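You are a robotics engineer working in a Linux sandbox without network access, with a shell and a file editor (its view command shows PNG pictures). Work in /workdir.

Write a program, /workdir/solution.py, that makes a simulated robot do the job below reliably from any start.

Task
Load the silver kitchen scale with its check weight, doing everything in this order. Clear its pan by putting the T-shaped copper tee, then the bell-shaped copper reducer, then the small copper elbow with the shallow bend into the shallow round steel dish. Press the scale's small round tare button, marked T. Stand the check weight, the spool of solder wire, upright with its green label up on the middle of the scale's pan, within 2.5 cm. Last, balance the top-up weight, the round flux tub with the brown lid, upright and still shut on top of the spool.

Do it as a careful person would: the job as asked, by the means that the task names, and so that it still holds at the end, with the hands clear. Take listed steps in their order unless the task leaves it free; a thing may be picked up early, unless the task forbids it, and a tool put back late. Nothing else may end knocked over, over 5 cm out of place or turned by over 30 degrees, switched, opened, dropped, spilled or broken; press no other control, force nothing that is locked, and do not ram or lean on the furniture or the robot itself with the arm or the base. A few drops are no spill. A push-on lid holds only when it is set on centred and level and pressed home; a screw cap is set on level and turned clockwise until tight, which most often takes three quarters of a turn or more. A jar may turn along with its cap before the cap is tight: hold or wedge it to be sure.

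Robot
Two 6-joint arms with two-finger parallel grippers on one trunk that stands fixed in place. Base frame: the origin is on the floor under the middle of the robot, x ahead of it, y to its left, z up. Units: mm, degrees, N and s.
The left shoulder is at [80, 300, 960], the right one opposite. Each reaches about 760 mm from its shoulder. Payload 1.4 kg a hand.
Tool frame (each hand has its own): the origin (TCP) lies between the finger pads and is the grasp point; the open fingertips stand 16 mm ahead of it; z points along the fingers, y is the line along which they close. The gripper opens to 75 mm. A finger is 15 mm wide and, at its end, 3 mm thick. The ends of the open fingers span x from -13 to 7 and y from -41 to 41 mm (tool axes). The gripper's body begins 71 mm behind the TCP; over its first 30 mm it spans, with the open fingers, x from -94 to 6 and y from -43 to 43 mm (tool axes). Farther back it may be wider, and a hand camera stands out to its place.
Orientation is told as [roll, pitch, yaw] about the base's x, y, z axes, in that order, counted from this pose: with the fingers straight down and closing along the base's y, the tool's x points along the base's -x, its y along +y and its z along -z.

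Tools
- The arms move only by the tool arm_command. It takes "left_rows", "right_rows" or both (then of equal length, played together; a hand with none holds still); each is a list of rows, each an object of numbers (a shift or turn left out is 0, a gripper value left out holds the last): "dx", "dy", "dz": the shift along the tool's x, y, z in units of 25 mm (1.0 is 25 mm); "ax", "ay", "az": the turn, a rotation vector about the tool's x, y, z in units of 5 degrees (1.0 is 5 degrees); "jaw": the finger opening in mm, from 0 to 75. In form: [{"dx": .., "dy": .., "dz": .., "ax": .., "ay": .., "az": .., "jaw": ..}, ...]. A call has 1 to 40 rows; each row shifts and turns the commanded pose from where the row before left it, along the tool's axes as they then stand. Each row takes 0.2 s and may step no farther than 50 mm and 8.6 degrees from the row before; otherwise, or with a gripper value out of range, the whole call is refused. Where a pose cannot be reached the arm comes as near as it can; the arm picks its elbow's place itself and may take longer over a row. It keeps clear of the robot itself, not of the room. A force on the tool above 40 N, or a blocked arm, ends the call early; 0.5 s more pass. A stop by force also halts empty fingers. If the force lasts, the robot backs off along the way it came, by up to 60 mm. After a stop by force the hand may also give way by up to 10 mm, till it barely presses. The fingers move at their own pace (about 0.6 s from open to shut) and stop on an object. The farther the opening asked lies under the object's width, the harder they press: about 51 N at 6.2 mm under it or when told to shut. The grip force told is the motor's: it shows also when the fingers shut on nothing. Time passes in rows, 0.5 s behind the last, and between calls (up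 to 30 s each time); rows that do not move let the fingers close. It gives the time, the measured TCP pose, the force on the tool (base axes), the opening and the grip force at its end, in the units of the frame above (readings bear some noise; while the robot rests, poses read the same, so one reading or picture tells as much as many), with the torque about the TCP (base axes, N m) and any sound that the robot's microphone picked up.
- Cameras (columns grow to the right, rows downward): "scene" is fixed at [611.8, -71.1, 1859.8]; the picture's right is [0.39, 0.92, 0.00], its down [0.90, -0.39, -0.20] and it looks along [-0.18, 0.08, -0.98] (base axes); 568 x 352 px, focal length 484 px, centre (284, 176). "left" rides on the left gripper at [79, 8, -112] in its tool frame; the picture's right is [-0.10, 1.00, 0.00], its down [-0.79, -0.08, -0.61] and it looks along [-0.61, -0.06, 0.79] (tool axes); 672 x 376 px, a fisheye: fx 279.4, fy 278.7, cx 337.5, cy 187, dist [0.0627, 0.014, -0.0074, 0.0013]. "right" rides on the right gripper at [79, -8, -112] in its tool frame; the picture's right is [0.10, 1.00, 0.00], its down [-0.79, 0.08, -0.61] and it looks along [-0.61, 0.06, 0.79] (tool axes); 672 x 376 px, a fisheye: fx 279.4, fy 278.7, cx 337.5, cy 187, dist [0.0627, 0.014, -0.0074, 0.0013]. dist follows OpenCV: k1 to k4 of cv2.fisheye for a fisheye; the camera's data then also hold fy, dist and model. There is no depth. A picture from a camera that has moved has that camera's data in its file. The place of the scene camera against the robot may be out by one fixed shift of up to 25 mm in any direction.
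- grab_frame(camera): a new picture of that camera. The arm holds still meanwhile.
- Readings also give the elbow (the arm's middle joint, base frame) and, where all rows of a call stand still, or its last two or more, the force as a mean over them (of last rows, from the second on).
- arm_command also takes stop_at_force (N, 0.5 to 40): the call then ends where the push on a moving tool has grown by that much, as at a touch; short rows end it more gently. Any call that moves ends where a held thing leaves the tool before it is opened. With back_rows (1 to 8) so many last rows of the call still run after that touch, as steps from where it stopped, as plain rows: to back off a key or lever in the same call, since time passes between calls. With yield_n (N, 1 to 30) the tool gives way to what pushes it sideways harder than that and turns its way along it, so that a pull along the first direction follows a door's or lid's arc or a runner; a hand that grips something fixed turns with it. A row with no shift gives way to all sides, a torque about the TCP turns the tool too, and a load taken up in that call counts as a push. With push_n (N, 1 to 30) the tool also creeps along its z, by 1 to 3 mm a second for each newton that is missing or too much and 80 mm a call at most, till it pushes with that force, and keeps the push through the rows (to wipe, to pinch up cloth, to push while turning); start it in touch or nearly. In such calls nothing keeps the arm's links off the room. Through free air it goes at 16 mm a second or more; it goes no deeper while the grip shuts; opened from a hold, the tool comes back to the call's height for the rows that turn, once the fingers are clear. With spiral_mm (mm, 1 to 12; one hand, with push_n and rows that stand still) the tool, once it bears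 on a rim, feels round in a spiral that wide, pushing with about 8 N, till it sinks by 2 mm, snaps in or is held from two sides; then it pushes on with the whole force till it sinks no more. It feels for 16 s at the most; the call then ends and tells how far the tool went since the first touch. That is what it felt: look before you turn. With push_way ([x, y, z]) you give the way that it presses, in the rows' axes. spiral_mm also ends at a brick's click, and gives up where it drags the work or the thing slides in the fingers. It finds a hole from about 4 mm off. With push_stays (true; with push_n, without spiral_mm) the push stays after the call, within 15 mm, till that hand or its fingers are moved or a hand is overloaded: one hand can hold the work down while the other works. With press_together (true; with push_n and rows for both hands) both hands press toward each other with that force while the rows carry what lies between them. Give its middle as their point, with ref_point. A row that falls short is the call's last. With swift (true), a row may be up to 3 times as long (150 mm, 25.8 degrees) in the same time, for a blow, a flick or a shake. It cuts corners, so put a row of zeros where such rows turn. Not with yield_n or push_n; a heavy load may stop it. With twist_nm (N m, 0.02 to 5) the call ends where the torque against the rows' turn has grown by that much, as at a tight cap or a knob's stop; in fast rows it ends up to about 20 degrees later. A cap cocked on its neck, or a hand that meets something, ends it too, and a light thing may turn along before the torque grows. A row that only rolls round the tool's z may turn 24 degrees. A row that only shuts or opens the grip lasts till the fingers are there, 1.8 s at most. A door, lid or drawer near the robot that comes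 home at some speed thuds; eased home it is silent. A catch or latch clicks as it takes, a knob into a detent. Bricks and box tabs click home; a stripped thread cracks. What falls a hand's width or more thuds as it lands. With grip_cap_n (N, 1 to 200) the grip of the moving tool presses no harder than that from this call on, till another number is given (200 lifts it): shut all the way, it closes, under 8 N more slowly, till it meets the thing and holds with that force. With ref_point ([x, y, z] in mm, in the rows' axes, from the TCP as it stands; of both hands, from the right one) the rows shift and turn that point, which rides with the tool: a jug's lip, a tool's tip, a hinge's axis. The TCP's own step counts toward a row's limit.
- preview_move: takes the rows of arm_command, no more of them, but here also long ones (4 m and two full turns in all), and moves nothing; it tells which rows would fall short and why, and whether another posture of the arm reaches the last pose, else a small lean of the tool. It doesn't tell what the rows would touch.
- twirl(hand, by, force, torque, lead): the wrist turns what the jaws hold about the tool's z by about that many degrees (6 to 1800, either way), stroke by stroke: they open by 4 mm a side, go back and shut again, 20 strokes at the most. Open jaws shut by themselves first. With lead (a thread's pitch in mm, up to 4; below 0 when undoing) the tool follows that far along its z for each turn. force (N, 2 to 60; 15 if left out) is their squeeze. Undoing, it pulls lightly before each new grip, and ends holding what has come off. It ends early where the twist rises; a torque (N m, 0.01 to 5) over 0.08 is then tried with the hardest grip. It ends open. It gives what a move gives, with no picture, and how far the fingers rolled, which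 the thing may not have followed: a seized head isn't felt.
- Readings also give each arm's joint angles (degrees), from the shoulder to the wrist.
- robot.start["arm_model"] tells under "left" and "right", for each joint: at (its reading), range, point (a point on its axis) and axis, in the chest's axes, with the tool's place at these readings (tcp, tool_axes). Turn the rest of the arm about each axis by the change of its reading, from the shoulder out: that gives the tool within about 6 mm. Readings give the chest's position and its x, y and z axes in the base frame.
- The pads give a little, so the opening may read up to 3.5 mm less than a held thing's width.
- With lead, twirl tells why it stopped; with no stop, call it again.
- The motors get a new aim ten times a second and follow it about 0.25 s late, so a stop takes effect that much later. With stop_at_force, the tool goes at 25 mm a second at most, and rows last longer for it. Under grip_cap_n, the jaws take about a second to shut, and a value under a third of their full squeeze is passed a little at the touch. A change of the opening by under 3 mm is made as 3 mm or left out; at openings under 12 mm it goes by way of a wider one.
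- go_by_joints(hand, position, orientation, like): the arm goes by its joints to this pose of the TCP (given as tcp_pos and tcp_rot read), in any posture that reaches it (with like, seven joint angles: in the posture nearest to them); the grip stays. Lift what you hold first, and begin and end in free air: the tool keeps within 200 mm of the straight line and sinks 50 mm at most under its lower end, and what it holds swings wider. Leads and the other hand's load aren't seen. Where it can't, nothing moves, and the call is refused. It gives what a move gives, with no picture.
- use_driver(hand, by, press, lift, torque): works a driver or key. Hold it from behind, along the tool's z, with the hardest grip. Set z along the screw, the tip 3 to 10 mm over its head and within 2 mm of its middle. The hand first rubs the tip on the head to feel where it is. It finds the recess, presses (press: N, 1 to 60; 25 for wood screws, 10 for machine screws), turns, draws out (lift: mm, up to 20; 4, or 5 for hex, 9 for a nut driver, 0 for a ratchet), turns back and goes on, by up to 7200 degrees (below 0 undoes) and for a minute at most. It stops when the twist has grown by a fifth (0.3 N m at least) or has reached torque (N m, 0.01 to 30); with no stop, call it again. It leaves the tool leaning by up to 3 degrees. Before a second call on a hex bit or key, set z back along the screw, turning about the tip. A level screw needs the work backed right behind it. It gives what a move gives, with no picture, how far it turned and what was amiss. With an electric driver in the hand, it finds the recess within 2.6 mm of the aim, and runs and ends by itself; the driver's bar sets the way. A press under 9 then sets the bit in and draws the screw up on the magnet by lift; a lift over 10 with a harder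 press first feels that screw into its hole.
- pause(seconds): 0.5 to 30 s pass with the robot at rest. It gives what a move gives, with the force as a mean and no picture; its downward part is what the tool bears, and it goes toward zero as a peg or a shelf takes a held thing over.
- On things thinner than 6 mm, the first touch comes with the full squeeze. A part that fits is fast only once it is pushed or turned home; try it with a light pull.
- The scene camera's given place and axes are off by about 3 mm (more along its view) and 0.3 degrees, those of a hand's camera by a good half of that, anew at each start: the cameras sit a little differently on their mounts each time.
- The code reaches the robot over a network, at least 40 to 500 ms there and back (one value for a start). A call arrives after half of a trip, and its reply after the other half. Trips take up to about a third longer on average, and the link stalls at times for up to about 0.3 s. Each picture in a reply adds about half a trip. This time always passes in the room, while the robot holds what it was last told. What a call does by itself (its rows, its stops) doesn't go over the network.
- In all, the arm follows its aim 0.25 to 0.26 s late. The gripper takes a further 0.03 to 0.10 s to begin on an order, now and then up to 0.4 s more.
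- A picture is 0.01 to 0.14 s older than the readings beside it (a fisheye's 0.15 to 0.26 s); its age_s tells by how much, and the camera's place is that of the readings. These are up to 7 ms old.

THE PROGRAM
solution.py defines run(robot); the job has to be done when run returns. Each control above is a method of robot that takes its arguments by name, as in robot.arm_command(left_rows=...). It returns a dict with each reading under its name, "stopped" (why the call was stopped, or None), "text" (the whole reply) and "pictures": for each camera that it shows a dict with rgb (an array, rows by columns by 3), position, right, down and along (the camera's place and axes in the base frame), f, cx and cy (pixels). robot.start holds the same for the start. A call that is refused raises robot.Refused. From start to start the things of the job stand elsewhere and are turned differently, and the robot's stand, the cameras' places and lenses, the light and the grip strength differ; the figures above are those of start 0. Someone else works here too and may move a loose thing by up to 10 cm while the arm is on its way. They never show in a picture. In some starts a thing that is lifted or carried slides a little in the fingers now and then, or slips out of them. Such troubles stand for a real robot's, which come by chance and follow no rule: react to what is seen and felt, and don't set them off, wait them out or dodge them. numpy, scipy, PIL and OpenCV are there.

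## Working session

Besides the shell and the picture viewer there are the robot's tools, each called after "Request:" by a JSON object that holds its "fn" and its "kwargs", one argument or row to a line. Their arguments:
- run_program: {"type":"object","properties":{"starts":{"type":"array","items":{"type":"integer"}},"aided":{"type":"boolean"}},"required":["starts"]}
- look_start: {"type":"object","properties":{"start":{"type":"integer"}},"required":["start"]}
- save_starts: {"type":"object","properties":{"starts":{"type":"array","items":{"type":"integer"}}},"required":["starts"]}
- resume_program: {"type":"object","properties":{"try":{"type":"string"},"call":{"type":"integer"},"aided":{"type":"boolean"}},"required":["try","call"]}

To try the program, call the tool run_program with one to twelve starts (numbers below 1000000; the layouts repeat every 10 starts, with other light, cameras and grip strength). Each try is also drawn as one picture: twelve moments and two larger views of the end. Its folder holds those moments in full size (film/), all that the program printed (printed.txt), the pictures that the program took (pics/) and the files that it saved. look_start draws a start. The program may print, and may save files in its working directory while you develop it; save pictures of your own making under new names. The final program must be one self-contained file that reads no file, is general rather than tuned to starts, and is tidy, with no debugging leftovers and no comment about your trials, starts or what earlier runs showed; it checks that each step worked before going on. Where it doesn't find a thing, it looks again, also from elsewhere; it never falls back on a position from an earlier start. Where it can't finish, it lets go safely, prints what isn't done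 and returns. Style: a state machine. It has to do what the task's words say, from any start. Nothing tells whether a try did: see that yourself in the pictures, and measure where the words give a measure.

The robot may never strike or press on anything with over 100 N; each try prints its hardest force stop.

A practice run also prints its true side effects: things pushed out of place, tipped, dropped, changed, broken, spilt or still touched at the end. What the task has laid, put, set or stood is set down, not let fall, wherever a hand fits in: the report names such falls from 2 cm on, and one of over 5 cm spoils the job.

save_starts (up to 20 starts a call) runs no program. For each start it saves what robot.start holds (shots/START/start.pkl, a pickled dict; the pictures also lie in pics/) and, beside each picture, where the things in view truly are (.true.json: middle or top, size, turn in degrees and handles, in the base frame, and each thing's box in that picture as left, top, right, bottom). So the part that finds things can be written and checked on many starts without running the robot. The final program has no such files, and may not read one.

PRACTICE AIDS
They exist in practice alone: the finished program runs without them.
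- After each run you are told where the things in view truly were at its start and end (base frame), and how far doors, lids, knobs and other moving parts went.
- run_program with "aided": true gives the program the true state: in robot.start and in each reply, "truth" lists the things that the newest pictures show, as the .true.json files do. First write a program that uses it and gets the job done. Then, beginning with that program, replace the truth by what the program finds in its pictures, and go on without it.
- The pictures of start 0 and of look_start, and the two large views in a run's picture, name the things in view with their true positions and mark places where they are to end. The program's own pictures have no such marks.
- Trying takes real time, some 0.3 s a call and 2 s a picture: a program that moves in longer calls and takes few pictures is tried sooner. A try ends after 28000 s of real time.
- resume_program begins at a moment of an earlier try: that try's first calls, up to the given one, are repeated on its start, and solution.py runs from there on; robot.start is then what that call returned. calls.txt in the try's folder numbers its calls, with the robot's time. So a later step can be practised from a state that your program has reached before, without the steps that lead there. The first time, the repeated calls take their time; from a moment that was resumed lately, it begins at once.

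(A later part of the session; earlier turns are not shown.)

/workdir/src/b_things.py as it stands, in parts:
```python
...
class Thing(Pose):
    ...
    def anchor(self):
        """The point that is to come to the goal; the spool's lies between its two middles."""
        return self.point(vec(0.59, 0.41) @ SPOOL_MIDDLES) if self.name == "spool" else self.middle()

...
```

Request:
{"fn": "run_program", "kwargs": {
  "starts": [470,471,472,473,474,475,476,477,478,479]
}}

```text
start 470: the program ran to its end; ended at 316 s after 123 calls; force stops 0; side effects: none; picture: runs/048_start470/film.png
truly, at the start (base frame, mm): copper tee middle [608.0, 67.0, 919.0], turned 90.0 degrees; steel parts dish middle [646.0, 214.0, 911.0], turned 170.0 degrees; copper reducer coupling middle [619.0, -33.0, 942.0], turned -18.0 degrees; shallow copper elbow middle [545.0, 75.0, 917.0], turned 90.0 degrees; kitchen scale tare button middle [474.0, -35.0, 909.0], slid to -0.0 (shut 0.0, open 2.0); solder wire spool middle [556.0, -214.0, 911.0], turned 90.0 degrees; kitchen scale pan top [578.0, 20.0, 908.0], turned -90.0 degrees; flux tub middle [460.0, 210.0, 908.0], turned 90.0 degrees; flux tub lid middle [460.0, 210.0, 924.0], turned 90.0 degrees; eighth bend of the thin copper strip middle [420.0, 541.0, 890.0], turned to -0.0 degrees (shut 0.0, open 70.0); seventh bend of the thin copper strip middle [457.0, 542.0, 890.0], turned to -0.0 degrees (shut 0.0, open 70.0); sixth bend of the thin copper strip middle [493.0, 542.0, 890.0], turned to -0.0 degrees (shut 0.0, open 70.0); fifth bend of the thin copper strip middle [529.0, 543.0, 890.0], turned to -0.0 degrees (shut 0.0, open 70.0); thin copper strip middle [565.0, 543.0, 890.0], turned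 90.0 degrees; kitchen scale middle [560.0, 20.0, 899.0], turned -90.0 degrees; fourth bend of the thin copper strip middle [601.0, 544.0, 890.0], turned to -0.0 degrees (shut 0.0, open 70.0)
truly, at the end (base frame, mm): copper tee middle [671.0, 233.0, 916.0], turned 83.0 degrees; steel parts dish middle [646.0, 214.0, 911.0], turned 170.0 degrees; copper reducer coupling middle [631.0, 190.0, 938.0], turned 44.0 degrees; shallow copper elbow middle [625.0, 238.0, 913.0], turned 31.0 degrees; kitchen scale tare button middle [474.0, -35.0, 909.0], slid to -0.0 (shut 0.0, open 2.0); solder wire spool middle [560.0, 16.0, 929.0], turned 114.0 degrees; kitchen scale pan top [578.0, 20.0, 908.0], turned -90.0 degrees; flux tub middle [594.0, 30.0, 968.0], turned 79.0 degrees
truly, parts that move: kitchen scale tare button slides from 0 (shut) to 2 (open) mm: -0 at the start, -0 to 2 on the way, -0 at the end; eighth bend of the thin copper strip turns from 0 (shut) to 70 (open) degrees: -0 at the start, -0 to -0 on the way, -0 at the end; seventh bend of the thin copper strip turns from 0 (shut) to 70 (open) degrees: -0 at the start, -0 to -0 on the way, -0 at the end; sixth bend of the thin copper strip turns from 0 (shut) to 70 (open) degrees: -0 at the start, -0 to -0 on the way, -0 at the end; fifth bend of the thin copper strip turns from 0 (shut) to 70 (open) degrees: -0 at the start, -0 to -0 on the way, -0 at the end; fourth bend of the thin copper strip turns from 0 (shut) to 70 (open) degrees: -0 at the start, -0 to -0 on the way, -0 at the end; third bend of the thin copper strip turns from 0 (shut) to 70 (open) degrees: -0 at the start, -0 to -0 on the way, -0 at the end; second bend of the thin copper strip turns from 0 (shut) to 70 (open) degrees: -0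 at the start, -0 to -0 on the way, -0 at the end
The job is done.

start 471: the program ran to its end; ended at 308 s after 116 calls; force stops 0; side effects: none; picture: runs/048_start471/film.png
truly, at the start (base frame, mm): copper tee middle [558.0, 117.0, 919.0], turned 90.0 degrees; steel parts dish middle [589.0, 258.0, 911.0], turned 81.0 degrees; copper reducer coupling middle [472.0, 39.0, 942.0], turned 70.0 degrees; shallow copper elbow middle [495.0, 125.0, 917.0], turned 90.0 degrees; kitchen scale tare button middle [424.0, 15.0, 909.0], slid to -0.0 (shut 0.0, open 2.0); solder wire spool middle [490.0, -142.0, 911.0], turned 90.0 degrees; kitchen scale pan top [528.0, 70.0, 908.0], turned -90.0 degrees; flux tub middle [410.0, 260.0, 908.0], turned 90.0 degrees; flux tub lid middle [410.0, 260.0, 924.0], turned 90.0 degrees; kitchen scale middle [510.0, 70.0, 899.0], turned -90.0 degrees; tape measure middle [660.0, -130.0, 923.0], turned 120.0 degrees; eighth bend of the thin copper strip middle [370.0, 591.0, 890.0], turned to -0.0 degrees (shut 0.0, open 70.0); seventh bend of the thin copper strip middle [407.0, 592.0, 890.0], turned to -0.0 degrees (shut 0.0, open 70.0); sixth bend of the thin copper strip middle [443.0, 592.0, 890.0], turned to -0.0 degrees (shut 0.0, open 70.0); fifth bend of the thin copper strip middle [479.0, 593.0, 890.0], turned to -0.0 degrees (shut 0.0, open 70.0); thin copper strip middle [515.0, 593.0, 890.0], turned 90.0 degrees
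truly, at the end (base frame, mm): copper tee middle [600.0, 278.0, 915.0], turned 69.0 degrees; steel parts dish middle [589.0, 258.0, 911.0], turned 81.0 degrees; copper reducer coupling middle [583.0, 236.0, 938.0], turned 127.0 degrees; shallow copper elbow middle [553.0, 260.0, 913.0], turned 92.0 degrees; kitchen scale tare button middle [424.0, 15.0, 909.0], slid to -0.0 (shut 0.0, open 2.0); solder wire spool middle [513.0, 61.0, 929.0], turned 126.0 degrees; kitchen scale pan top [528.0, 70.0, 908.0], turned -90.0 degrees; flux tub middle [538.0, 80.0, 968.0], turned 71.0 degrees; fourth bend of the thin copper strip middle [551.0, 594.0, 890.0], turned to -0.0 degrees (shut 0.0, open 70.0); third bend of the thin copper strip middle [587.0, 594.0, 890.0], turned to -0.0 degrees (shut 0.0, open 70.0); first bend of the large copper sheet middle [578.0, 650.0, 890.0], turned to -0.0 degrees (shut 0.0, open 45.0); second bend of the thin copper strip middle [623.0, 595.0, 890.0], turned to -0.0 degrees (shut 0.0, open 70.0); second bend of the large copper sheet middle [578.0, 707.0, 890.0], turned to -0.0 degrees (shut 0.0, open 45.0); first bend of the thin copper strip middle [659.0, 596.0, 890.0], turned to -0.0 degrees (shut 0.0, open 70.0); flux tub lid middle [538.0, 80.0, 984.0], turned 71.0 degrees
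truly, parts that move: kitchen scale tare button slides from 0 (shut) to 2 (open) mm: -0 at the start, -0 to 2 on the way, -0 at the end; eighth bend of the thin copper strip turns from 0 (shut) to 70 (open) degrees: -0 at the start, -0 to -0 on the way, -0 at the end; seventh bend of the thin copper strip turns from 0 (shut) to 70 (open) degrees: -0 at the start, -0 to -0 on the way, -0 at the end; sixth bend of the thin copper strip turns from 0 (shut) to 70 (open) degrees: -0 at the start, -0 to -0 on the way, -0 at the end; fifth bend of the thin copper strip turns from 0 (shut) to 70 (open) degrees: -0 at the start, -0 to -0 on the way, -0 at the end; fourth bend of the thin copper strip turns from 0 (shut) to 70 (open) degrees: -0 at the start, -0 to -0 on the way, -0 at the end; third bend of the thin copper strip turns from 0 (shut) to 70 (open) degrees: -0 at the start, -0 to -0 on the way, -0 at the end; second bend of the thin copper strip turns from 0 (shut) to 70 (open) degrees: -0 at the start, -0 to -0 on the way, -0 at the end
The job is done.

start 472: the program ran to its end; ended at 274 s after 118 calls; force stops 0; side effects: none; picture: runs/048_start472/film.png
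truly, at the start (base frame, mm): copper tee middle [558.0, 67.0, 919.0], turned 90.0 degrees; steel parts dish middle [544.0, 206.0, 911.0], turned 174.0 degrees; copper reducer coupling middle [467.0, -2.0, 942.0], turned 96.0 degrees; shallow copper elbow middle [495.0, 75.0, 917.0], turned 90.0 degrees; kitchen scale tare button middle [424.0, -35.0, 909.0], slid to -0.0 (shut 0.0, open 2.0); solder wire spool middle [520.0, -207.0, 911.0], turned 90.0 degrees; kitchen scale pan top [528.0, 20.0, 908.0], turned -90.0 degrees; flux tub middle [410.0, 210.0, 908.0], turned 90.0 degrees; flux tub lid middle [410.0, 210.0, 924.0], turned 90.0 degrees; eighth bend of the thin copper strip middle [370.0, 541.0, 890.0], turned to -0.0 degrees (shut 0.0, open 70.0); seventh bend of the thin copper strip middle [407.0, 542.0, 890.0], turned to -0.0 degrees (shut 0.0, open 70.0); sixth bend of the thin copper strip middle [443.0, 542.0, 890.0], turned to -0.0 degrees (shut 0.0, open 70.0); fifth bend of the thin copper strip middle [479.0, 543.0, 890.0], turned to -0.0 degrees (shut 0.0, open 70.0); thin copper strip middle [515.0, 543.0, 890.0], turned 90.0 degrees; fourth bend of the thin copper strip middle [551.0, 544.0, 890.0], turned to -0.0 degrees (shut 0.0, open 70.0); kitchen scale middle [510.0, 20.0, 899.0], turned -90.0 degrees
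truly, at the end (base frame, mm): copper tee middle [563.0, 228.0, 915.0], turned 85.0 degrees; steel parts dish middle [544.0, 206.0, 911.0], turned 174.0 degrees; copper reducer coupling middle [546.0, 176.0, 938.0], turned 127.0 degrees; shallow copper elbow middle [510.0, 205.0, 913.0], turned 54.0 degrees; kitchen scale tare button middle [424.0, -35.0, 909.0], slid to -0.0 (shut 0.0, open 2.0); solder wire spool middle [514.0, 12.0, 929.0], turned 121.0 degrees; kitchen scale pan top [528.0, 20.0, 908.0], turned -90.0 degrees; flux tub middle [541.0, 29.0, 968.0], turned 71.0 degrees; seventh bend of the thin copper strip middle [407.0, 542.0, 890.0], turned to -0.0 degrees (shut 0.0, open 70.0); sixth bend of the thin copper strip middle [443.0, 542.0, 890.0], turned to -0.0 degrees (shut 0.0, open 70.0); fifth bend of the thin copper strip middle [479.0, 543.0, 890.0], turned to -0.0 degrees (shut 0.0, open 70.0); thin copper strip middle [515.0, 543.0, 890.0], turned 90.0 degrees; fourth bend of the thin copper strip middle [551.0, 544.0, 890.0], turned to -0.0 degrees (shut 0.0, open 70.0); third bend of the thin copper strip middle [587.0, 544.0, 890.0], turned to -0.0 degrees (shut 0.0, open 70.0); second bend of the thin copper strip middle [623.0, 545.0, 890.0], turned to -0.0 degrees (shut 0.0, open 70.0); first bend of the thin copper strip middle [659.0, 546.0, 890.0], turned to -0.0 degrees (shut 0.0, open 70.0)
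truly, parts that move: kitchen scale tare button slides from 0 (shut) to 2 (open) mm: -0 at the start, -0 to 2 on the way, -0 at the end; eighth bend of the thin copper strip turns from 0 (shut) to 70 (open) degrees: -0 at the start, -0 to -0 on the way, -0 at the end; seventh bend of the thin copper strip turns from 0 (shut) to 70 (open) degrees: -0 at the start, -0 to -0 on the way, -0 at the end; sixth bend of the thin copper strip turns from 0 (shut) to 70 (open) degrees: -0 at the start, -0 to -0 on the way, -0 at the end; fifth bend of the thin copper strip turns from 0 (shut) to 70 (open) degrees: -0 at the start, -0 to -0 on the way, -0 at the end; fourth bend of the thin copper strip turns from 0 (shut) to 70 (open) degrees: -0 at the start, -0 to -0 on the way, -0 at the end; third bend of the thin copper strip turns from 0 (shut) to 70 (open) degrees: -0 at the start, -0 to -0 on the way, -0 at the end; second bend of the thin copper strip turns from 0 (shut) to 70 (open) degrees: -0 at the start, -0 to -0 on the way, -0 at the end
Found the spool in a new pose.
The job is done.

start 473: the program ran to its end; ended at 301 s after 119 calls; force stops 0; side effects: none; picture: runs/048_start473/film.png
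truly, at the start (base frame, mm): copper tee middle [558.0, 117.0, 919.0], turned 90.0 degrees; steel parts dish middle [654.0, 261.0, 911.0], turned -108.0 degrees; copper reducer coupling middle [493.0, 49.0, 942.0], turned 173.0 degrees; shallow copper elbow middle [495.0, 125.0, 917.0], turned 90.0 degrees; kitchen scale tare button middle [424.0, 15.0, 909.0], slid to -0.0 (shut 0.0, open 2.0); solder wire spool middle [447.0, -133.0, 911.0], turned 90.0 degrees; kitchen scale pan top [528.0, 70.0, 908.0], turned -90.0 degrees; flux tub middle [410.0, 260.0, 908.0], turned 90.0 degrees; flux tub lid middle [410.0, 260.0, 924.0], turned 90.0 degrees; kitchen scale middle [510.0, 70.0, 899.0], turned -90.0 degrees; tape measure middle [660.0, -130.0, 923.0], turned 120.0 degrees; eighth bend of the thin copper strip middle [370.0, 591.0, 890.0], turned to -0.0 degrees (shut 0.0, open 70.0); seventh bend of the thin copper strip middle [407.0, 592.0, 890.0], turned to -0.0 degrees (shut 0.0, open 70.0); sixth bend of the thin copper strip middle [443.0, 592.0, 890.0], turned to -0.0 degrees (shut 0.0, open 70.0); fifth bend of the thin copper strip middle [479.0, 593.0, 890.0], turned to -0.0 degrees (shut 0.0, open 70.0); thin copper strip middle [515.0, 593.0, 890.0], turned 90.0 degrees
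truly, at the end (base frame, mm): copper tee middle [674.0, 283.0, 915.0], turned 86.0 degrees; steel parts dish middle [654.0, 261.0, 911.0], turned -107.0 degrees; copper reducer coupling middle [662.0, 229.0, 938.0], turned -164.0 degrees; shallow copper elbow middle [632.0, 254.0, 913.0], turned 70.0 degrees; kitchen scale tare button middle [424.0, 15.0, 909.0], slid to -0.0 (shut 0.0, open 2.0); solder wire spool middle [515.0, 62.0, 929.0], turned 122.0 degrees; kitchen scale pan top [528.0, 70.0, 908.0], turned -90.0 degrees; flux tub middle [542.0, 78.0, 968.0], turned 69.0 degrees
truly, parts that move: kitchen scale tare button slides from 0 (shut) to 2 (open) mm: -0 at the start, -0 to 2 on the way, -0 at the end; eighth bend of the thin copper strip turns from 0 (shut) to 70 (open) degrees: -0 at the start, -0 to -0 on the way, -0 at the end; seventh bend of the thin copper strip turns from 0 (shut) to 70 (open) degrees: -0 at the start, -0 to -0 on the way, -0 at the end; sixth bend of the thin copper strip turns from 0 (shut) to 70 (open) degrees: -0 at the start, -0 to -0 on the way, -0 at the end; fifth bend of the thin copper strip turns from 0 (shut) to 70 (open) degrees: -0 at the start, -0 to -0 on the way, -0 at the end; fourth bend of the thin copper strip turns from 0 (shut) to 70 (open) degrees: -0 at the start, -0 to -0 on the way, -0 at the end; third bend of the thin copper strip turns from 0 (shut) to 70 (open) degrees: -0 at the start, -0 to -0 on the way, -0 at the end; first bend of the thin copper strip turns from 0 (shut) to 70 (open) degrees: -0 at the start, -0 to -0 on the way, -0 at the end
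The job is done.

start 474: the program ran to its end; ended at 305 s after 116 calls; force stops 0; side effects: none; picture: runs/048_start474/film.png
truly, at the start (base frame, mm): copper tee middle [558.0, 67.0, 919.0], turned 90.0 degrees; steel parts dish middle [562.0, 217.0, 911.0], turned -113.0 degrees; copper reducer coupling middle [500.0, -4.0, 942.0], turned 32.0 degrees; shallow copper elbow middle [495.0, 75.0, 917.0], turned 90.0 degrees; kitchen scale tare button middle [424.0, -35.0, 909.0], slid to -0.0 (shut 0.0, open 2.0); solder wire spool middle [467.0, -161.0, 911.0], turned 90.0 degrees; kitchen scale pan top [528.0, 20.0, 908.0], turned -90.0 degrees; flux tub middle [410.0, 210.0, 908.0], turned 90.0 degrees; flux tub lid middle [410.0, 210.0, 924.0], turned 90.0 degrees; eighth bend of the thin copper strip middle [370.0, 541.0, 890.0], turned to -0.0 degrees (shut 0.0, open 70.0); seventh bend of the thin copper strip middle [407.0, 542.0, 890.0], turned to -0.0 degrees (shut 0.0, open 70.0); sixth bend of the thin copper strip middle [443.0, 542.0, 890.0], turned to -0.0 degrees (shut 0.0, open 70.0); fifth bend of the thin copper strip middle [479.0, 543.0, 890.0], turned to -0.0 degrees (shut 0.0, open 70.0); thin copper strip middle [515.0, 543.0, 890.0], turned 90.0 degrees; kitchen scale middle [510.0, 20.0, 899.0], turned -90.0 degrees; fourth bend of the thin copper strip middle [551.0, 544.0, 890.0], turned to -0.0 degrees (shut 0.0, open 70.0)
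truly, at the end (base frame, mm): copper tee middle [582.0, 237.0, 915.0], turned 79.0 degrees; steel parts dish middle [562.0, 217.0, 911.0], turned -113.0 degrees; copper reducer coupling middle [551.0, 202.0, 938.0], turned 95.0 degrees; shallow copper elbow middle [541.0, 251.0, 913.0], turned 113.0 degrees; kitchen scale tare button middle [424.0, -35.0, 909.0], slid to -0.0 (shut 0.0, open 2.0); solder wire spool middle [510.0, 14.0, 929.0], turned 118.0 degrees; kitchen scale pan top [528.0, 20.0, 908.0], turned -90.0 degrees; flux tub middle [544.0, 26.0, 968.0], turned 75.0 degrees; eighth bend of the thin copper strip middle [370.0, 541.0, 890.0], turned to -0.0 degrees (shut 0.0, open 70.0); seventh bend of the thin copper strip middle [407.0, 542.0, 890.0], turned to -0.0 degrees (shut 0.0, open 70.0); sixth bend of the thin copper strip middle [443.0, 542.0, 890.0], turned to -0.0 degrees (shut 0.0, open 70.0); fifth bend of the thin copper strip middle [479.0, 543.0, 890.0], turned to -0.0 degrees (shut 0.0, open 70.0); thin copper strip middle [515.0, 543.0, 890.0], turned 90.0 degrees; fourth bend of the thin copper strip middle [551.0, 544.0, 890.0], turned to -0.0 degrees (shut 0.0, open 70.0); third bend of the thin copper strip middle [587.0, 544.0, 890.0], turned to -0.0 degrees (shut 0.0, open 70.0); first bend of the large copper sheet middle [578.0, 600.0, 890.0], turned to -0.0 degrees (shut 0.0, open 45.0)
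truly, parts that move: kitchen scale tare button slides from 0 (shut) to 2 (open) mm: -0 at the start, -0 to 2 on the way, -0 at the end; eighth bend of the thin copper strip turns from 0 (shut) to 70 (open) degrees: -0 at the start, -0 to -0 on the way, -0 at the end; seventh bend of the thin copper strip turns from 0 (shut) to 70 (open) degrees: -0 at the start, -0 to -0 on the way, -0 at the end; sixth bend of the thin copper strip turns from 0 (shut) to 70 (open) degrees: -0 at the start, -0 to -0 on the way, -0 at the end; fifth bend of the thin copper strip turns from 0 (shut) to 70 (open) degrees: -0 at the start, -0 to -0 on the way, -0 at the end; fourth bend of the thin copper strip turns from 0 (shut) to 70 (open) degrees: -0 at the start, -0 to -0 on the way, -0 at the end; third bend of the thin copper strip turns from 0 (shut) to 70 (open) degrees: -0 at the start, -0 to -0 on the way, -0 at the end; second bend of the thin copper strip turns from 0 (shut) to 70 (open) degrees: -0 at the start, -0 to -0 on the way, -0 at the end
The job is done.

start 475: the program ran to its end; ended at 263 s after 120 calls; force stops 0; side effects: none; picture: runs/048_start475/film.png
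truly, at the start (base frame, mm): copper tee middle [558.0, 67.0, 919.0], turned 90.0 degrees; steel parts dish middle [634.0, 220.0, 911.0], turned -103.0 degrees; copper reducer coupling middle [545.0, -4.0, 942.0], turned -142.0 degrees; shallow copper elbow middle [495.0, 75.0, 917.0], turned 90.0 degrees; kitchen scale tare button middle [424.0, -35.0, 909.0], slid to -0.0 (shut 0.0, open 2.0); solder wire spool middle [445.0, -201.0, 911.0], turned 90.0 degrees; kitchen scale pan top [528.0, 20.0, 908.0], turned -90.0 degrees; flux tub middle [410.0, 210.0, 908.0], turned 90.0 degrees; flux tub lid middle [410.0, 210.0, 924.0], turned 90.0 degrees; eighth bend of the thin copper strip middle [370.0, 541.0, 890.0], turned to -0.0 degrees (shut 0.0, open 70.0); seventh bend of the thin copper strip middle [407.0, 542.0, 890.0], turned to -0.0 degrees (shut 0.0, open 70.0); sixth bend of the thin copper strip middle [443.0, 542.0, 890.0], turned to -0.0 degrees (shut 0.0, open 70.0); fifth bend of the thin copper strip middle [479.0, 543.0, 890.0], turned to -0.0 degrees (shut 0.0, open 70.0); thin copper strip middle [515.0, 543.0, 890.0], turned 90.0 degrees; fourth bend of the thin copper strip middle [551.0, 544.0, 890.0], turned to -0.0 degrees (shut 0.0, open 70.0); kitchen scale middle [510.0, 20.0, 899.0], turned -90.0 degrees
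truly, at the end (base frame, mm): copper tee middle [657.0, 242.0, 915.0], turned 86.0 degrees; steel parts dish middle [634.0, 220.0, 911.0], turned -103.0 degrees; copper reducer coupling middle [635.0, 191.0, 938.0], turned -121.0 degrees; shallow copper elbow middle [610.0, 226.0, 913.0], turned 59.0 degrees; kitchen scale tare button middle [424.0, -35.0, 909.0], slid to -0.0 (shut 0.0, open 2.0); solder wire spool middle [513.0, 14.0, 929.0], turned 118.0 degrees; kitchen scale pan top [528.0, 20.0, 908.0], turned -90.0 degrees; flux tub middle [543.0, 28.0, 968.0], turned 77.0 degrees; eighth bend of the thin copper strip middle [370.0, 541.0, 890.0], turned to -0.0 degrees (shut 0.0, open 70.0); seventh bend of the thin copper strip middle [407.0, 542.0, 890.0], turned to -0.0 degrees (shut 0.0, open 70.0); sixth bend of the thin copper strip middle [443.0, 542.0, 890.0], turned to -0.0 degrees (shut 0.0, open 70.0); first bend of the large copper sheet middle [578.0, 600.0, 890.0], turned to -0.0 degrees (shut 0.0, open 45.0); second bend of the large copper sheet middle [578.0, 657.0, 890.0], turned to -0.0 degrees (shut 0.0, open 45.0)
truly, parts that move: kitchen scale tare button slides from 0 (shut) to 2 (open) mm: -0 at the start, -0 to 2 on the way, -0 at the end; eighth bend of the thin copper strip turns from 0 (shut) to 70 (open) degrees: -0 at the start, -0 to -0 on the way, -0 at the end; seventh bend of the thin copper strip turns from 0 (shut) to 70 (open) degrees: -0 at the start, -0 to -0 on the way, -0 at the end; sixth bend of the thin copper strip turns from 0 (shut) to 70 (open) degrees: -0 at the start, -0 to -0 on the way, -0 at the end; fifth bend of the thin copper strip turns from 0 (shut) to 70 (open) degrees: -0 at the start, -0 to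 -0 on the way, -0 at the end; fourth bend of the thin copper strip turns from 0 (shut) to 70 (open) degrees: -0 at the start, -0 to -0 on the way, -0 at the end; third bend of the thin copper strip turns from 0 (shut) to 70 (open) degrees: -0 at the start, -0 to -0 on the way, -0 at the end; second bend of the thin copper strip turns from 0 (shut) to 70 (open) degrees: -0 at the start, -0 to -0 on the way, -0 at the end
The job is done.

start 476: the program ran to its end; ended at 277 s after 119 calls; force stops 0; side effects: none; picture: runs/048_start476/film.png
truly, at the start (base frame, mm): copper tee middle [608.0, 17.0, 919.0], turned 90.0 degrees; steel parts dish middle [664.0, 170.0, 911.0], turned -123.0 degrees; copper reducer coupling middle [509.0, -55.0, 942.0], turned 103.0 degrees; shallow copper elbow middle [545.0, 25.0, 917.0], turned 90.0 degrees; kitchen scale tare button middle [474.0, -85.0, 909.0], slid to -0.0 (shut 0.0, open 2.0); solder wire spool middle [461.0, -267.0, 911.0], turned 90.0 degrees; kitchen scale pan top [578.0, -30.0, 908.0], turned -90.0 degrees; flux tub middle [460.0, 160.0, 908.0], turned 90.0 degrees; flux tub lid middle [460.0, 160.0, 924.0], turned 90.0 degrees; eighth bend of the thin copper strip middle [420.0, 491.0, 890.0], turned to -0.0 degrees (shut 0.0, open 70.0); seventh bend of the thin copper strip middle [457.0, 492.0, 890.0], turned to -0.0 degrees (shut 0.0, open 70.0); sixth bend of the thin copper strip middle [493.0, 492.0, 890.0], turned to -0.0 degrees (shut 0.0, open 70.0); fifth bend of the thin copper strip middle [529.0, 493.0, 890.0], turned to -0.0 degrees (shut 0.0, open 70.0); thin copper strip middle [565.0, 493.0, 890.0], turned 90.0 degrees; fourth bend of the thin copper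 strip middle [601.0, 494.0, 890.0], turned to -0.0 degrees (shut 0.0, open 70.0); kitchen scale middle [560.0, -30.0, 899.0], turned -90.0 degrees
truly, at the end (base frame, mm): copper tee middle [682.0, 194.0, 915.0], turned 92.0 degrees; steel parts dish middle [664.0, 170.0, 911.0], turned -123.0 degrees; copper reducer coupling middle [669.0, 138.0, 938.0], turned 123.0 degrees; shallow copper elbow middle [637.0, 178.0, 913.0], turned 51.0 degrees; kitchen scale tare button middle [474.0, -85.0, 909.0], slid to -0.0 (shut 0.0, open 2.0); solder wire spool middle [566.0, -32.0, 929.0], turned 114.0 degrees; kitchen scale pan top [578.0, -30.0, 908.0], turned -90.0 degrees; flux tub middle [599.0, -16.0, 968.0], turned 69.0 degrees; first bend of the large copper sheet middle [628.0, 550.0, 890.0], turned to -0.0 degrees (shut 0.0, open 45.0)
truly, parts that move: kitchen scale tare button slides from 0 (shut) to 2 (open) mm: -0 at the start, -0 to 2 on the way, -0 at the end; eighth bend of the thin copper strip turns from 0 (shut) to 70 (open) degrees: -0 at the start, -0 to -0 on the way, -0 at the end; seventh bend of the thin copper strip turns from 0 (shut) to 70 (open) degrees: -0 at the start, -0 to -0 on the way, -0 at the end; sixth bend of the thin copper strip turns from 0 (shut) to 70 (open) degrees: -0 at the start, -0 to -0 on the way, -0 at the end; fifth bend of the thin copper strip turns from 0 (shut) to 70 (open) degrees: -0 at the start, -0 to -0 on the way, -0 at the end; fourth bend of the thin copper strip turns from 0 (shut) to 70 (open) degrees: -0 at the start, -0 to -0 on the way, -0 at the end; third bend of the thin copper strip turns from 0 (shut) to 70 (open) degrees: -0 at the start, -0 to -0 on the way, -0 at the end; second bend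 of the thin copper strip turns from 0 (shut) to 70 (open) degrees: -0 at the start, -0 to -0 on the way, -0 at the end
The job is done.

start 477: the program ran to its end; ended at 295 s after 115 calls; force stops 0; side effects: none; picture: runs/048_start477/film.png
truly, at the start (base frame, mm): copper tee middle [508.0, 17.0, 919.0], turned 90.0 degrees; steel parts dish middle [588.0, 169.0, 911.0], turned -18.0 degrees; copper reducer coupling middle [441.0, -59.0, 942.0], turned 24.0 degrees; shallow copper elbow middle [445.0, 25.0, 917.0], turned 90.0 degrees; kitchen scale tare button middle [374.0, -85.0, 909.0], slid to -0.0 (shut 0.0, open 2.0); solder wire spool middle [461.0, -259.0, 911.0], turned 90.0 degrees; kitchen scale pan top [478.0, -30.0, 908.0], turned -90.0 degrees; flux tub middle [360.0, 160.0, 908.0], turned 90.0 degrees; eighth bend of the thin copper strip middle [320.0, 491.0, 890.0], turned to -0.0 degrees (shut 0.0, open 70.0); seventh bend of the thin copper strip middle [357.0, 492.0, 890.0], turned to -0.0 degrees (shut 0.0, open 70.0); sixth bend of the thin copper strip middle [393.0, 492.0, 890.0], turned to -0.0 degrees (shut 0.0, open 70.0); fifth bend of the thin copper strip middle [429.0, 493.0, 890.0], turned to -0.0 degrees (shut 0.0, open 70.0); thin copper strip middle [465.0, 493.0, 890.0], turned 90.0 degrees; tape measure middle [610.0, -230.0, 923.0], turned 120.0 degrees; fourth bend of the thin copper strip middle [501.0, 494.0, 890.0], turned to -0.0 degrees (shut 0.0, open 70.0); third bend of the thin copper strip middle [537.0, 494.0, 890.0], turned to -0.0 degrees (shut 0.0, open 70.0)
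truly, at the end (base frame, mm): copper tee middle [605.0, 197.0, 915.0], turned 88.0 degrees; steel parts dish middle [588.0, 169.0, 911.0], turned -18.0 degrees; copper reducer coupling middle [606.0, 143.0, 938.0], turned 35.0 degrees; shallow copper elbow middle [562.0, 162.0, 913.0], turned 75.0 degrees; kitchen scale tare button middle [374.0, -85.0, 909.0], slid to -0.0 (shut 0.0, open 2.0); solder wire spool middle [463.0, -35.0, 929.0], turned 117.0 degrees; kitchen scale pan top [478.0, -30.0, 908.0], turned -90.0 degrees; flux tub middle [494.0, -21.0, 968.0], turned 79.0 degrees; seventh bend of the thin copper strip middle [357.0, 492.0, 890.0], turned to -0.0 degrees (shut 0.0, open 70.0); sixth bend of the thin copper strip middle [393.0, 492.0, 890.0], turned to -0.0 degrees (shut 0.0, open 70.0); fifth bend of the thin copper strip middle [429.0, 493.0, 890.0], turned to -0.0 degrees (shut 0.0, open 70.0); thin copper strip middle [465.0, 493.0, 890.0], turned 90.0 degrees; fourth bend of the thin copper strip middle [501.0, 494.0, 890.0], turned to -0.0 degrees (shut 0.0, open 70.0); third bend of the thin copper strip middle [537.0, 494.0, 890.0], turned to -0.0 degrees (shut 0.0, open 70.0); first bend of the large copper sheet middle [528.0, 550.0, 890.0], turned to -0.0 degrees (shut 0.0, open 45.0); second bend of the thin copper strip middle [573.0, 495.0, 890.0], turned to -0.0 degrees (shut 0.0, open 70.0)
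truly, parts that move: kitchen scale tare button slides from 0 (shut) to 2 (open) mm: -0 at the start, -0 to 2 on the way, -0 at the end; eighth bend of the thin copper strip turns from 0 (shut) to 70 (open) degrees: -0 at the start, -0 to -0 on the way, -0 at the end; seventh bend of the thin copper strip turns from 0 (shut) to 70 (open) degrees: -0 at the start, -0 to -0 on the way, -0 at the end; sixth bend of the thin copper strip turns from 0 (shut) to 70 (open) degrees: -0 at the start, -0 to -0 on the way, -0 at the end; fifth bend of the thin copper strip turns from 0 (shut) to 70 (open) degrees: -0 at the start, -0 to -0 on the way, -0 at the end; fourth bend of the thin copper strip turns from 0 (shut) to 70 (open) degrees: -0 at the start, -0 to -0 on the way, -0 at the end; third bend of the thin copper strip turns from 0 (shut) to 70 (open) degrees: -0 at the start, -0 to -0 on the way, -0 at the end; second bend of the thin copper strip turns from 0 (shut) to 70 (open) degrees: -0 at the start, -0 to -0 on the way, -0 at the end
The job is done.

start 478: the program ran to its end; ended at 285 s after 115 calls; force stops 0; side effects: none; picture: runs/048_start478/film.png
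truly, at the start (base frame, mm): copper tee middle [558.0, 17.0, 919.0], turned 90.0 degrees; steel parts dish middle [655.0, 181.0, 911.0], turned 10.0 degrees; copper reducer coupling middle [477.0, -60.0, 942.0], turned 177.0 degrees; shallow copper elbow middle [495.0, 25.0, 917.0], turned 90.0 degrees; kitchen scale tare button middle [424.0, -85.0, 909.0], slid to -0.0 (shut 0.0, open 2.0); solder wire spool middle [506.0, -228.0, 911.0], turned 90.0 degrees; kitchen scale pan top [528.0, -30.0, 908.0], turned -90.0 degrees; flux tub middle [410.0, 160.0, 908.0], turned 90.0 degrees; flux tub lid middle [410.0, 160.0, 924.0], turned 90.0 degrees; eighth bend of the thin copper strip middle [370.0, 491.0, 890.0], turned to -0.0 degrees (shut 0.0, open 70.0); seventh bend of the thin copper strip middle [407.0, 492.0, 890.0], turned to -0.0 degrees (shut 0.0, open 70.0); sixth bend of the thin copper strip middle [443.0, 492.0, 890.0], turned to -0.0 degrees (shut 0.0, open 70.0); fifth bend of the thin copper strip middle [479.0, 493.0, 890.0], turned to -0.0 degrees (shut 0.0, open 70.0); thin copper strip middle [515.0, 493.0, 890.0], turned 90.0 degrees; fourth bend of the thin copper strip middle [551.0, 494.0, 890.0], turned to -0.0 degrees (shut 0.0, open 70.0); kitchen scale middle [510.0, -30.0, 899.0], turned -90.0 degrees
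truly, at the end (base frame, mm): copper tee middle [675.0, 202.0, 915.0], turned 90.0 degrees; steel parts dish middle [655.0, 181.0, 911.0], turned 10.0 degrees; copper reducer coupling middle [653.0, 149.0, 938.0], turned -156.0 degrees; shallow copper elbow middle [625.0, 185.0, 913.0], turned 60.0 degrees; kitchen scale tare button middle [424.0, -85.0, 909.0], slid to -0.0 (shut 0.0, open 2.0); solder wire spool middle [514.0, -36.0, 929.0], turned 120.0 degrees; kitchen scale pan top [528.0, -30.0, 908.0], turned -90.0 degrees; flux tub middle [543.0, -20.0, 968.0], turned 75.0 degrees; eighth bend of the thin copper strip middle [370.0, 491.0, 890.0], turned to -0.0 degrees (shut 0.0, open 70.0); seventh bend of the thin copper strip middle [407.0, 492.0, 890.0], turned to -0.0 degrees (shut 0.0, open 70.0); tape measure middle [660.0, -230.0, 923.0], turned 120.0 degrees
truly, parts that move: kitchen scale tare button slides from 0 (shut) to 2 (open) mm: -0 at the start, -0 to 2 on the way, -0 at the end; eighth bend of the thin copper strip turns from 0 (shut) to 70 (open) degrees: -0 at the start, -0 to -0 on the way, -0 at the end; seventh bend of the thin copper strip turns from 0 (shut) to 70 (open) degrees: -0 at the start, -0 to -0 on the way, -0 at the end; sixth bend of the thin copper strip turns from 0 (shut) to 70 (open) degrees: -0 at the start, -0 to -0 on the way, -0 at the end; fifth bend of the thin copper strip turns from 0 (shut) to 70 (open) degrees: -0 at the start, -0 to -0 on the way, -0 at the end; fourth bend of the thin copper strip turns from 0 (shut) to 70 (open) degrees: -0 at the start, -0 to -0 on the way, -0 at the end; third bend of the thin copper strip turns from 0 (shut) to 70 (open) degrees: -0 at the start, -0 to -0 on the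 way, -0 at the end; first bend of the thin copper strip turns from 0 (shut) to 70 (open) degrees: -0 at the start, -0 to -0 on the way, -0 at the end
The job is done.

start 479: the program ran to its end; ended at 302 s after 131 calls; force stops 0; side effects: none; picture: runs/048_start479/film.png
truly, at the start (base frame, mm): copper tee middle [558.0, 67.0, 919.0], turned 90.0 degrees; steel parts dish middle [563.0, 235.0, 911.0], turned 67.0 degrees; copper reducer coupling middle [460.0, -34.0, 942.0], turned 44.0 degrees; shallow copper elbow middle [495.0, 75.0, 917.0], turned 90.0 degrees; kitchen scale tare button middle [424.0, -35.0, 909.0], slid to -0.0 (shut 0.0, open 2.0); solder wire spool middle [434.0, -247.0, 911.0], turned 90.0 degrees; kitchen scale pan top [528.0, 20.0, 908.0], turned -90.0 degrees; flux tub middle [410.0, 210.0, 908.0], turned 90.0 degrees; flux tub lid middle [410.0, 210.0, 924.0], turned 90.0 degrees; eighth bend of the thin copper strip middle [370.0, 541.0, 890.0], turned to -0.0 degrees (shut 0.0, open 70.0); seventh bend of the thin copper strip middle [407.0, 542.0, 890.0], turned to -0.0 degrees (shut 0.0, open 70.0); sixth bend of the thin copper strip middle [443.0, 542.0, 890.0], turned to -0.0 degrees (shut 0.0, open 70.0); fifth bend of the thin copper strip middle [479.0, 543.0, 890.0], turned to -0.0 degrees (shut 0.0, open 70.0); thin copper strip middle [515.0, 543.0, 890.0], turned 90.0 degrees; kitchen scale middle [510.0, 20.0, 899.0], turned -90.0 degrees; fourth bend of the thin copper strip middle [551.0, 544.0, 890.0], turned to -0.0 degrees (shut 0.0, open 70.0)
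truly, at the end (base frame, mm): copper tee middle [580.0, 260.0, 915.0], turned 83.0 degrees; steel parts dish middle [563.0, 235.0, 911.0], turned 67.0 degrees; copper reducer coupling middle [572.0, 210.0, 938.0], turned 34.0 degrees; shallow copper elbow middle [530.0, 246.0, 913.0], turned 58.0 degrees; kitchen scale tare button middle [424.0, -35.0, 909.0], slid to -0.0 (shut 0.0, open 2.0); solder wire spool middle [516.0, 16.0, 929.0], turned 117.0 degrees; kitchen scale pan top [528.0, 20.0, 908.0], turned -90.0 degrees; flux tub middle [546.0, 30.0, 968.0], turned 79.0 degrees; first bend of the thin copper strip middle [659.0, 546.0, 890.0], turned to -0.0 degrees (shut 0.0, open 70.0)
truly, parts that move: kitchen scale tare button slides from 0 (shut) to 2 (open) mm: -0 at the start, -0 to 2 on the way, -0 at the end; eighth bend of the thin copper strip turns from 0 (shut) to 70 (open) degrees: -0 at the start, -0 to -0 on the way, -0 at the end; seventh bend of the thin copper strip turns from 0 (shut) to 70 (open) degrees: -0 at the start, -0 to -0 on the way, -0 at the end; sixth bend of the thin copper strip turns from 0 (shut) to 70 (open) degrees: -0 at the start, -0 to -0 on the way, -0 at the end; fifth bend of the thin copper strip turns from 0 (shut) to 70 (open) degrees: -0 at the start, -0 to -0 on the way, -0 at the end; fourth bend of the thin copper strip turns from 0 (shut) to 70 (open) degrees: -0 at the start, -0 to -0 on the way, -0 at the end; third bend of the thin copper strip turns from 0 (shut) to 70 (open) degrees: -0 at the start, -0 to -0 on the way, -0 at the end; first bend of the thin copper strip turns from 0 (shut) to 70 (open) degrees: -0 at the start, -0 to -0 on the way, -0 at the end
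Trouble in lift (spool): stopped in row 10 (right hand): the held thing left the tool
The job is done.
```

```bash
cd /workdir; cp solution.py versions/final_048.py; ls runs/048_start476/pics | tail -12; cat runs/048_start476/pics/$(ls runs/048_start476/pics | grep scene.json | tail -1) | head -c 600; echo; cat tmp/dev.py | head -40; for d in runs/045_start46*; do echo $d $(grep -A8 "^survey spool" $d/dbg.txt | grep -E "seek (scale|spool)" | tail -2 | tr -s ' ' | tr '\n' ' ') $(grep -A3 "^set_down spool" $d/dbg.txt | grep " go " | tail -1 | cut -c1-70); done
```

```text
131_right.json
131_right.png
134_right.json
134_right.png
136_right.json
136_right.png
140_right.json
140_right.png
142_right.json
142_right.png
145_scene.json
145_scene.png
{"position": [626.2, 249.1, 1831.5], "right": [-0.874, 0.486, 0.0], "down": [0.4517, 0.8122, -0.3691], "along": [-0.1794, -0.3226, -0.9294], "f": 377.8, "cx": 284.0, "cy": 176.0, "age_s": 0.027}
import sys,pickle,json,glob,time,os
src=''.join(open(f).read() for f in sorted(glob.glob('/workdir/src/[a-z]_*.py')))
open('/workdir/tmp/_all.py','w').write(src)
sys.path.insert(0,'/workdir/tmp')
import _all
from _all import *
np.set_printoptions(precision=1,suppress=True,linewidth=200)
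def rpy2R(r): return Rotation.from_euler('xyz',r,degrees=True).as_matrix()@TOOL_DOWN
def start_of(i): return pickle.load(open(f'/workdir/shots/{i}/start.pkl','rb'))
def truth_things(i):
    T={t['name']:t for t in json.load(open(f'/workdir/shots/{i%10}/pics/000_scene.true.json'))['things']}
    c=lambda n:np.array(T[n].get('centre',T[n].get('top')))
    f=lambda n,d=(0,0):np.r_[c(n)[:2]+d,T[n]['foot_top_z'][0]]
    s=c('kitchen scale pan')-PAN_MIDDLE
    return [Thing('scale',s),Thing('dish',f('steel parts dish')),Thing('spool',f('solder wire spool',(33,0))),Thing('tub',s+[-100,190,0]),
      Thing('tee',s+[48,40,30]),Thing('elbow',s+[-15,49.3,26.8]),Thing('reducer',f('copper reducer coupling'))]
def draw(cam,things,S=2,flip=True):
    im=cv2.resize(cam.rgb,None,fx=S,fy=S,interpolation=cv2.INTER_CUBIC)
    o=Outline(cam,things)
    if len(o.owner):
      e=o.evidence(cam,1)[1].max(1)
      for uv,k in zip(o.uv,e):
        x,y=np.int32(np.round((uv+.5)*S-.5)); im[y:y+2 if S>2 else y+1,x:x+2]=(0,255,0) if k>0.35 else (255,0,255)
    return im[::-1,::-1].copy() if flip and cam.dist is not None else im
def show(ims,cols=2,path='/workdir/tmp/z.png'):
    ims=list(ims); h=max(i.shape[0] for i in ims); w=max(i.shape[1] for i in ims)
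    ims=[np.pad(i,((0,h-i.shape[0]),(0,w-i.shape[1]),(0,0))) for i in ims]
    while len(ims)%cols: ims.append(ims[0]*0)
    cv2.imwrite(path,np.vstack([np.hstack(ims[i:i+cols]) for i in range(0,len(ims),cols)])[:,:,::-1])
def frames(run):
    L=pickle.load(open(glob.glob(f'/workdir/runs/{run}*/log.pkl')[0],'rb')); last=None; out=[]
    for n,k,r in L:
        if 'left_tcp_pos' in r: last=r
        if n=='grab_frame': out.append((k['camera'],r['pictures'][k['camera']],last))
    return out,L
def rundir(run): return glob.glob(f'/workdir/runs/{run}*')[0] if not os.path.isdir(f'/workdir/runs/{run}') else f'/workdir/runs/{run}'
def load(run):
    L=pickle.load(open(rundir(run)+'/log.pkl','rb'))
    for n,k,r in L:
        for p in r.get('pictures',{}).values():
runs/045_start460 seek scale 0.46 [547.1 25.1 898.5] 0 1 seek spool 0.67 [578.2 34.3 916.5] 33 1 go 87 to [574.4 25.8 938.6] miss [ 2. -0.3 5.6] 0.7 ln47 w56.2
runs/045_start461 seek scale 0.58 [512.2 75. 897.5] 0 1 seek spool 0.57 [532.1 87. 915.5] 26 1 go 136 to [539.1 79.8 938. ] miss [ 1.9 -1. 5.7] 1.2 ln44 w53.5
runs/045_start462 seek scale 0.58 [523.1 4.8 881.2] 0 1 seek spool 0.69 [555.8 11.4 899.2] 26 1 go 87 to [550.2 9.5 921.7] miss [ 1.6 -0.8 2.5] 0.5 ln43 w55.9
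runs/045_start463 seek scale 0.67 [499.7 75.9 891.8] 0 1 seek spool 0.61 [534.6 86.3 909.8] 33 1 go 86 to [526.7 80.4 933.4] miss [ 1.1 -0.3 2.8] 0.6 ln43 w56.0
runs/045_start464 seek scale 0.68 [515.1 6.4 901.5] 1 1 seek spool 0.75 [549. 15.7 919.5] 27 1 go 86 to [543.2 8.6 942.2] miss [3.1 0.2 3.7] 0.8 ln44 w56.3 F [
runs/045_start465 seek scale 0.70 [496.6 12.5 883.8] 1 1 seek spool 0.79 [531.2 23.2 901.8] 32 1 go 90 to [521.8 17.2 924.6] miss [3. 2.6 2.4] 0.9 ln44 w56.0 F [
runs/045_start466
runs/045_start467 seek scale 0.66 [460.3 -33.2 896.8] 0 1 seek spool 0.71 [494.1 -23.3 914.8] 30 1 go 86 to [486.8 -30.8 939.5] miss [ 1.8 -0.3 3.1] 0.5 ln31 w55.9
runs/045_start468 seek scale 0.54 [499.9 -32.7 896.7] 0 1 seek spool 0.59 [531.5 -21.9 914.7] 32 1 go 108 to [526.3 -28.5 938.6] miss [ 1.8 -0.1 4.8] 0.6 ln32 w55.9
runs/045_start469 seek scale 0.63 [523.1 17.3 891.3] 0 1 seek spool 0.77 [557.4 25.5 909.3] 28 1 go 87 to [551.7 20.8 934.6] miss [3.2 0.9 5.5] 0.7 ln38 w55.7 F [
```

```bash
cd /workdir && sed -i 's|vec(0.59, 0.41) @ SPOOL_MIDDLES|vec(0.68, 0.32) @ SPOOL_MIDDLES|' src/b_things.py && grep -n "SPOOL_MIDDLES" src/*.py && cp -r src versions/src_049 && cat src/[a-z]_*.py > solution.py && python3 -m py_compile solution.py && cp solution.py versions/final_049.py
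```

```text
src/b_things.py:116:SPOOL_MIDDLES = np.array([(0, 0, 21), (-33, 0, 21)], float)
src/b_things.py:168:        return self.point(vec(0.68, 0.32) @ SPOOL_MIDDLES) if self.name == "spool" else self.middle()
src/h_job.py:132:            return apart(thing.world(SPOOL_MIDDLES), goal).max() < TOLERANCE[step] - 2
```

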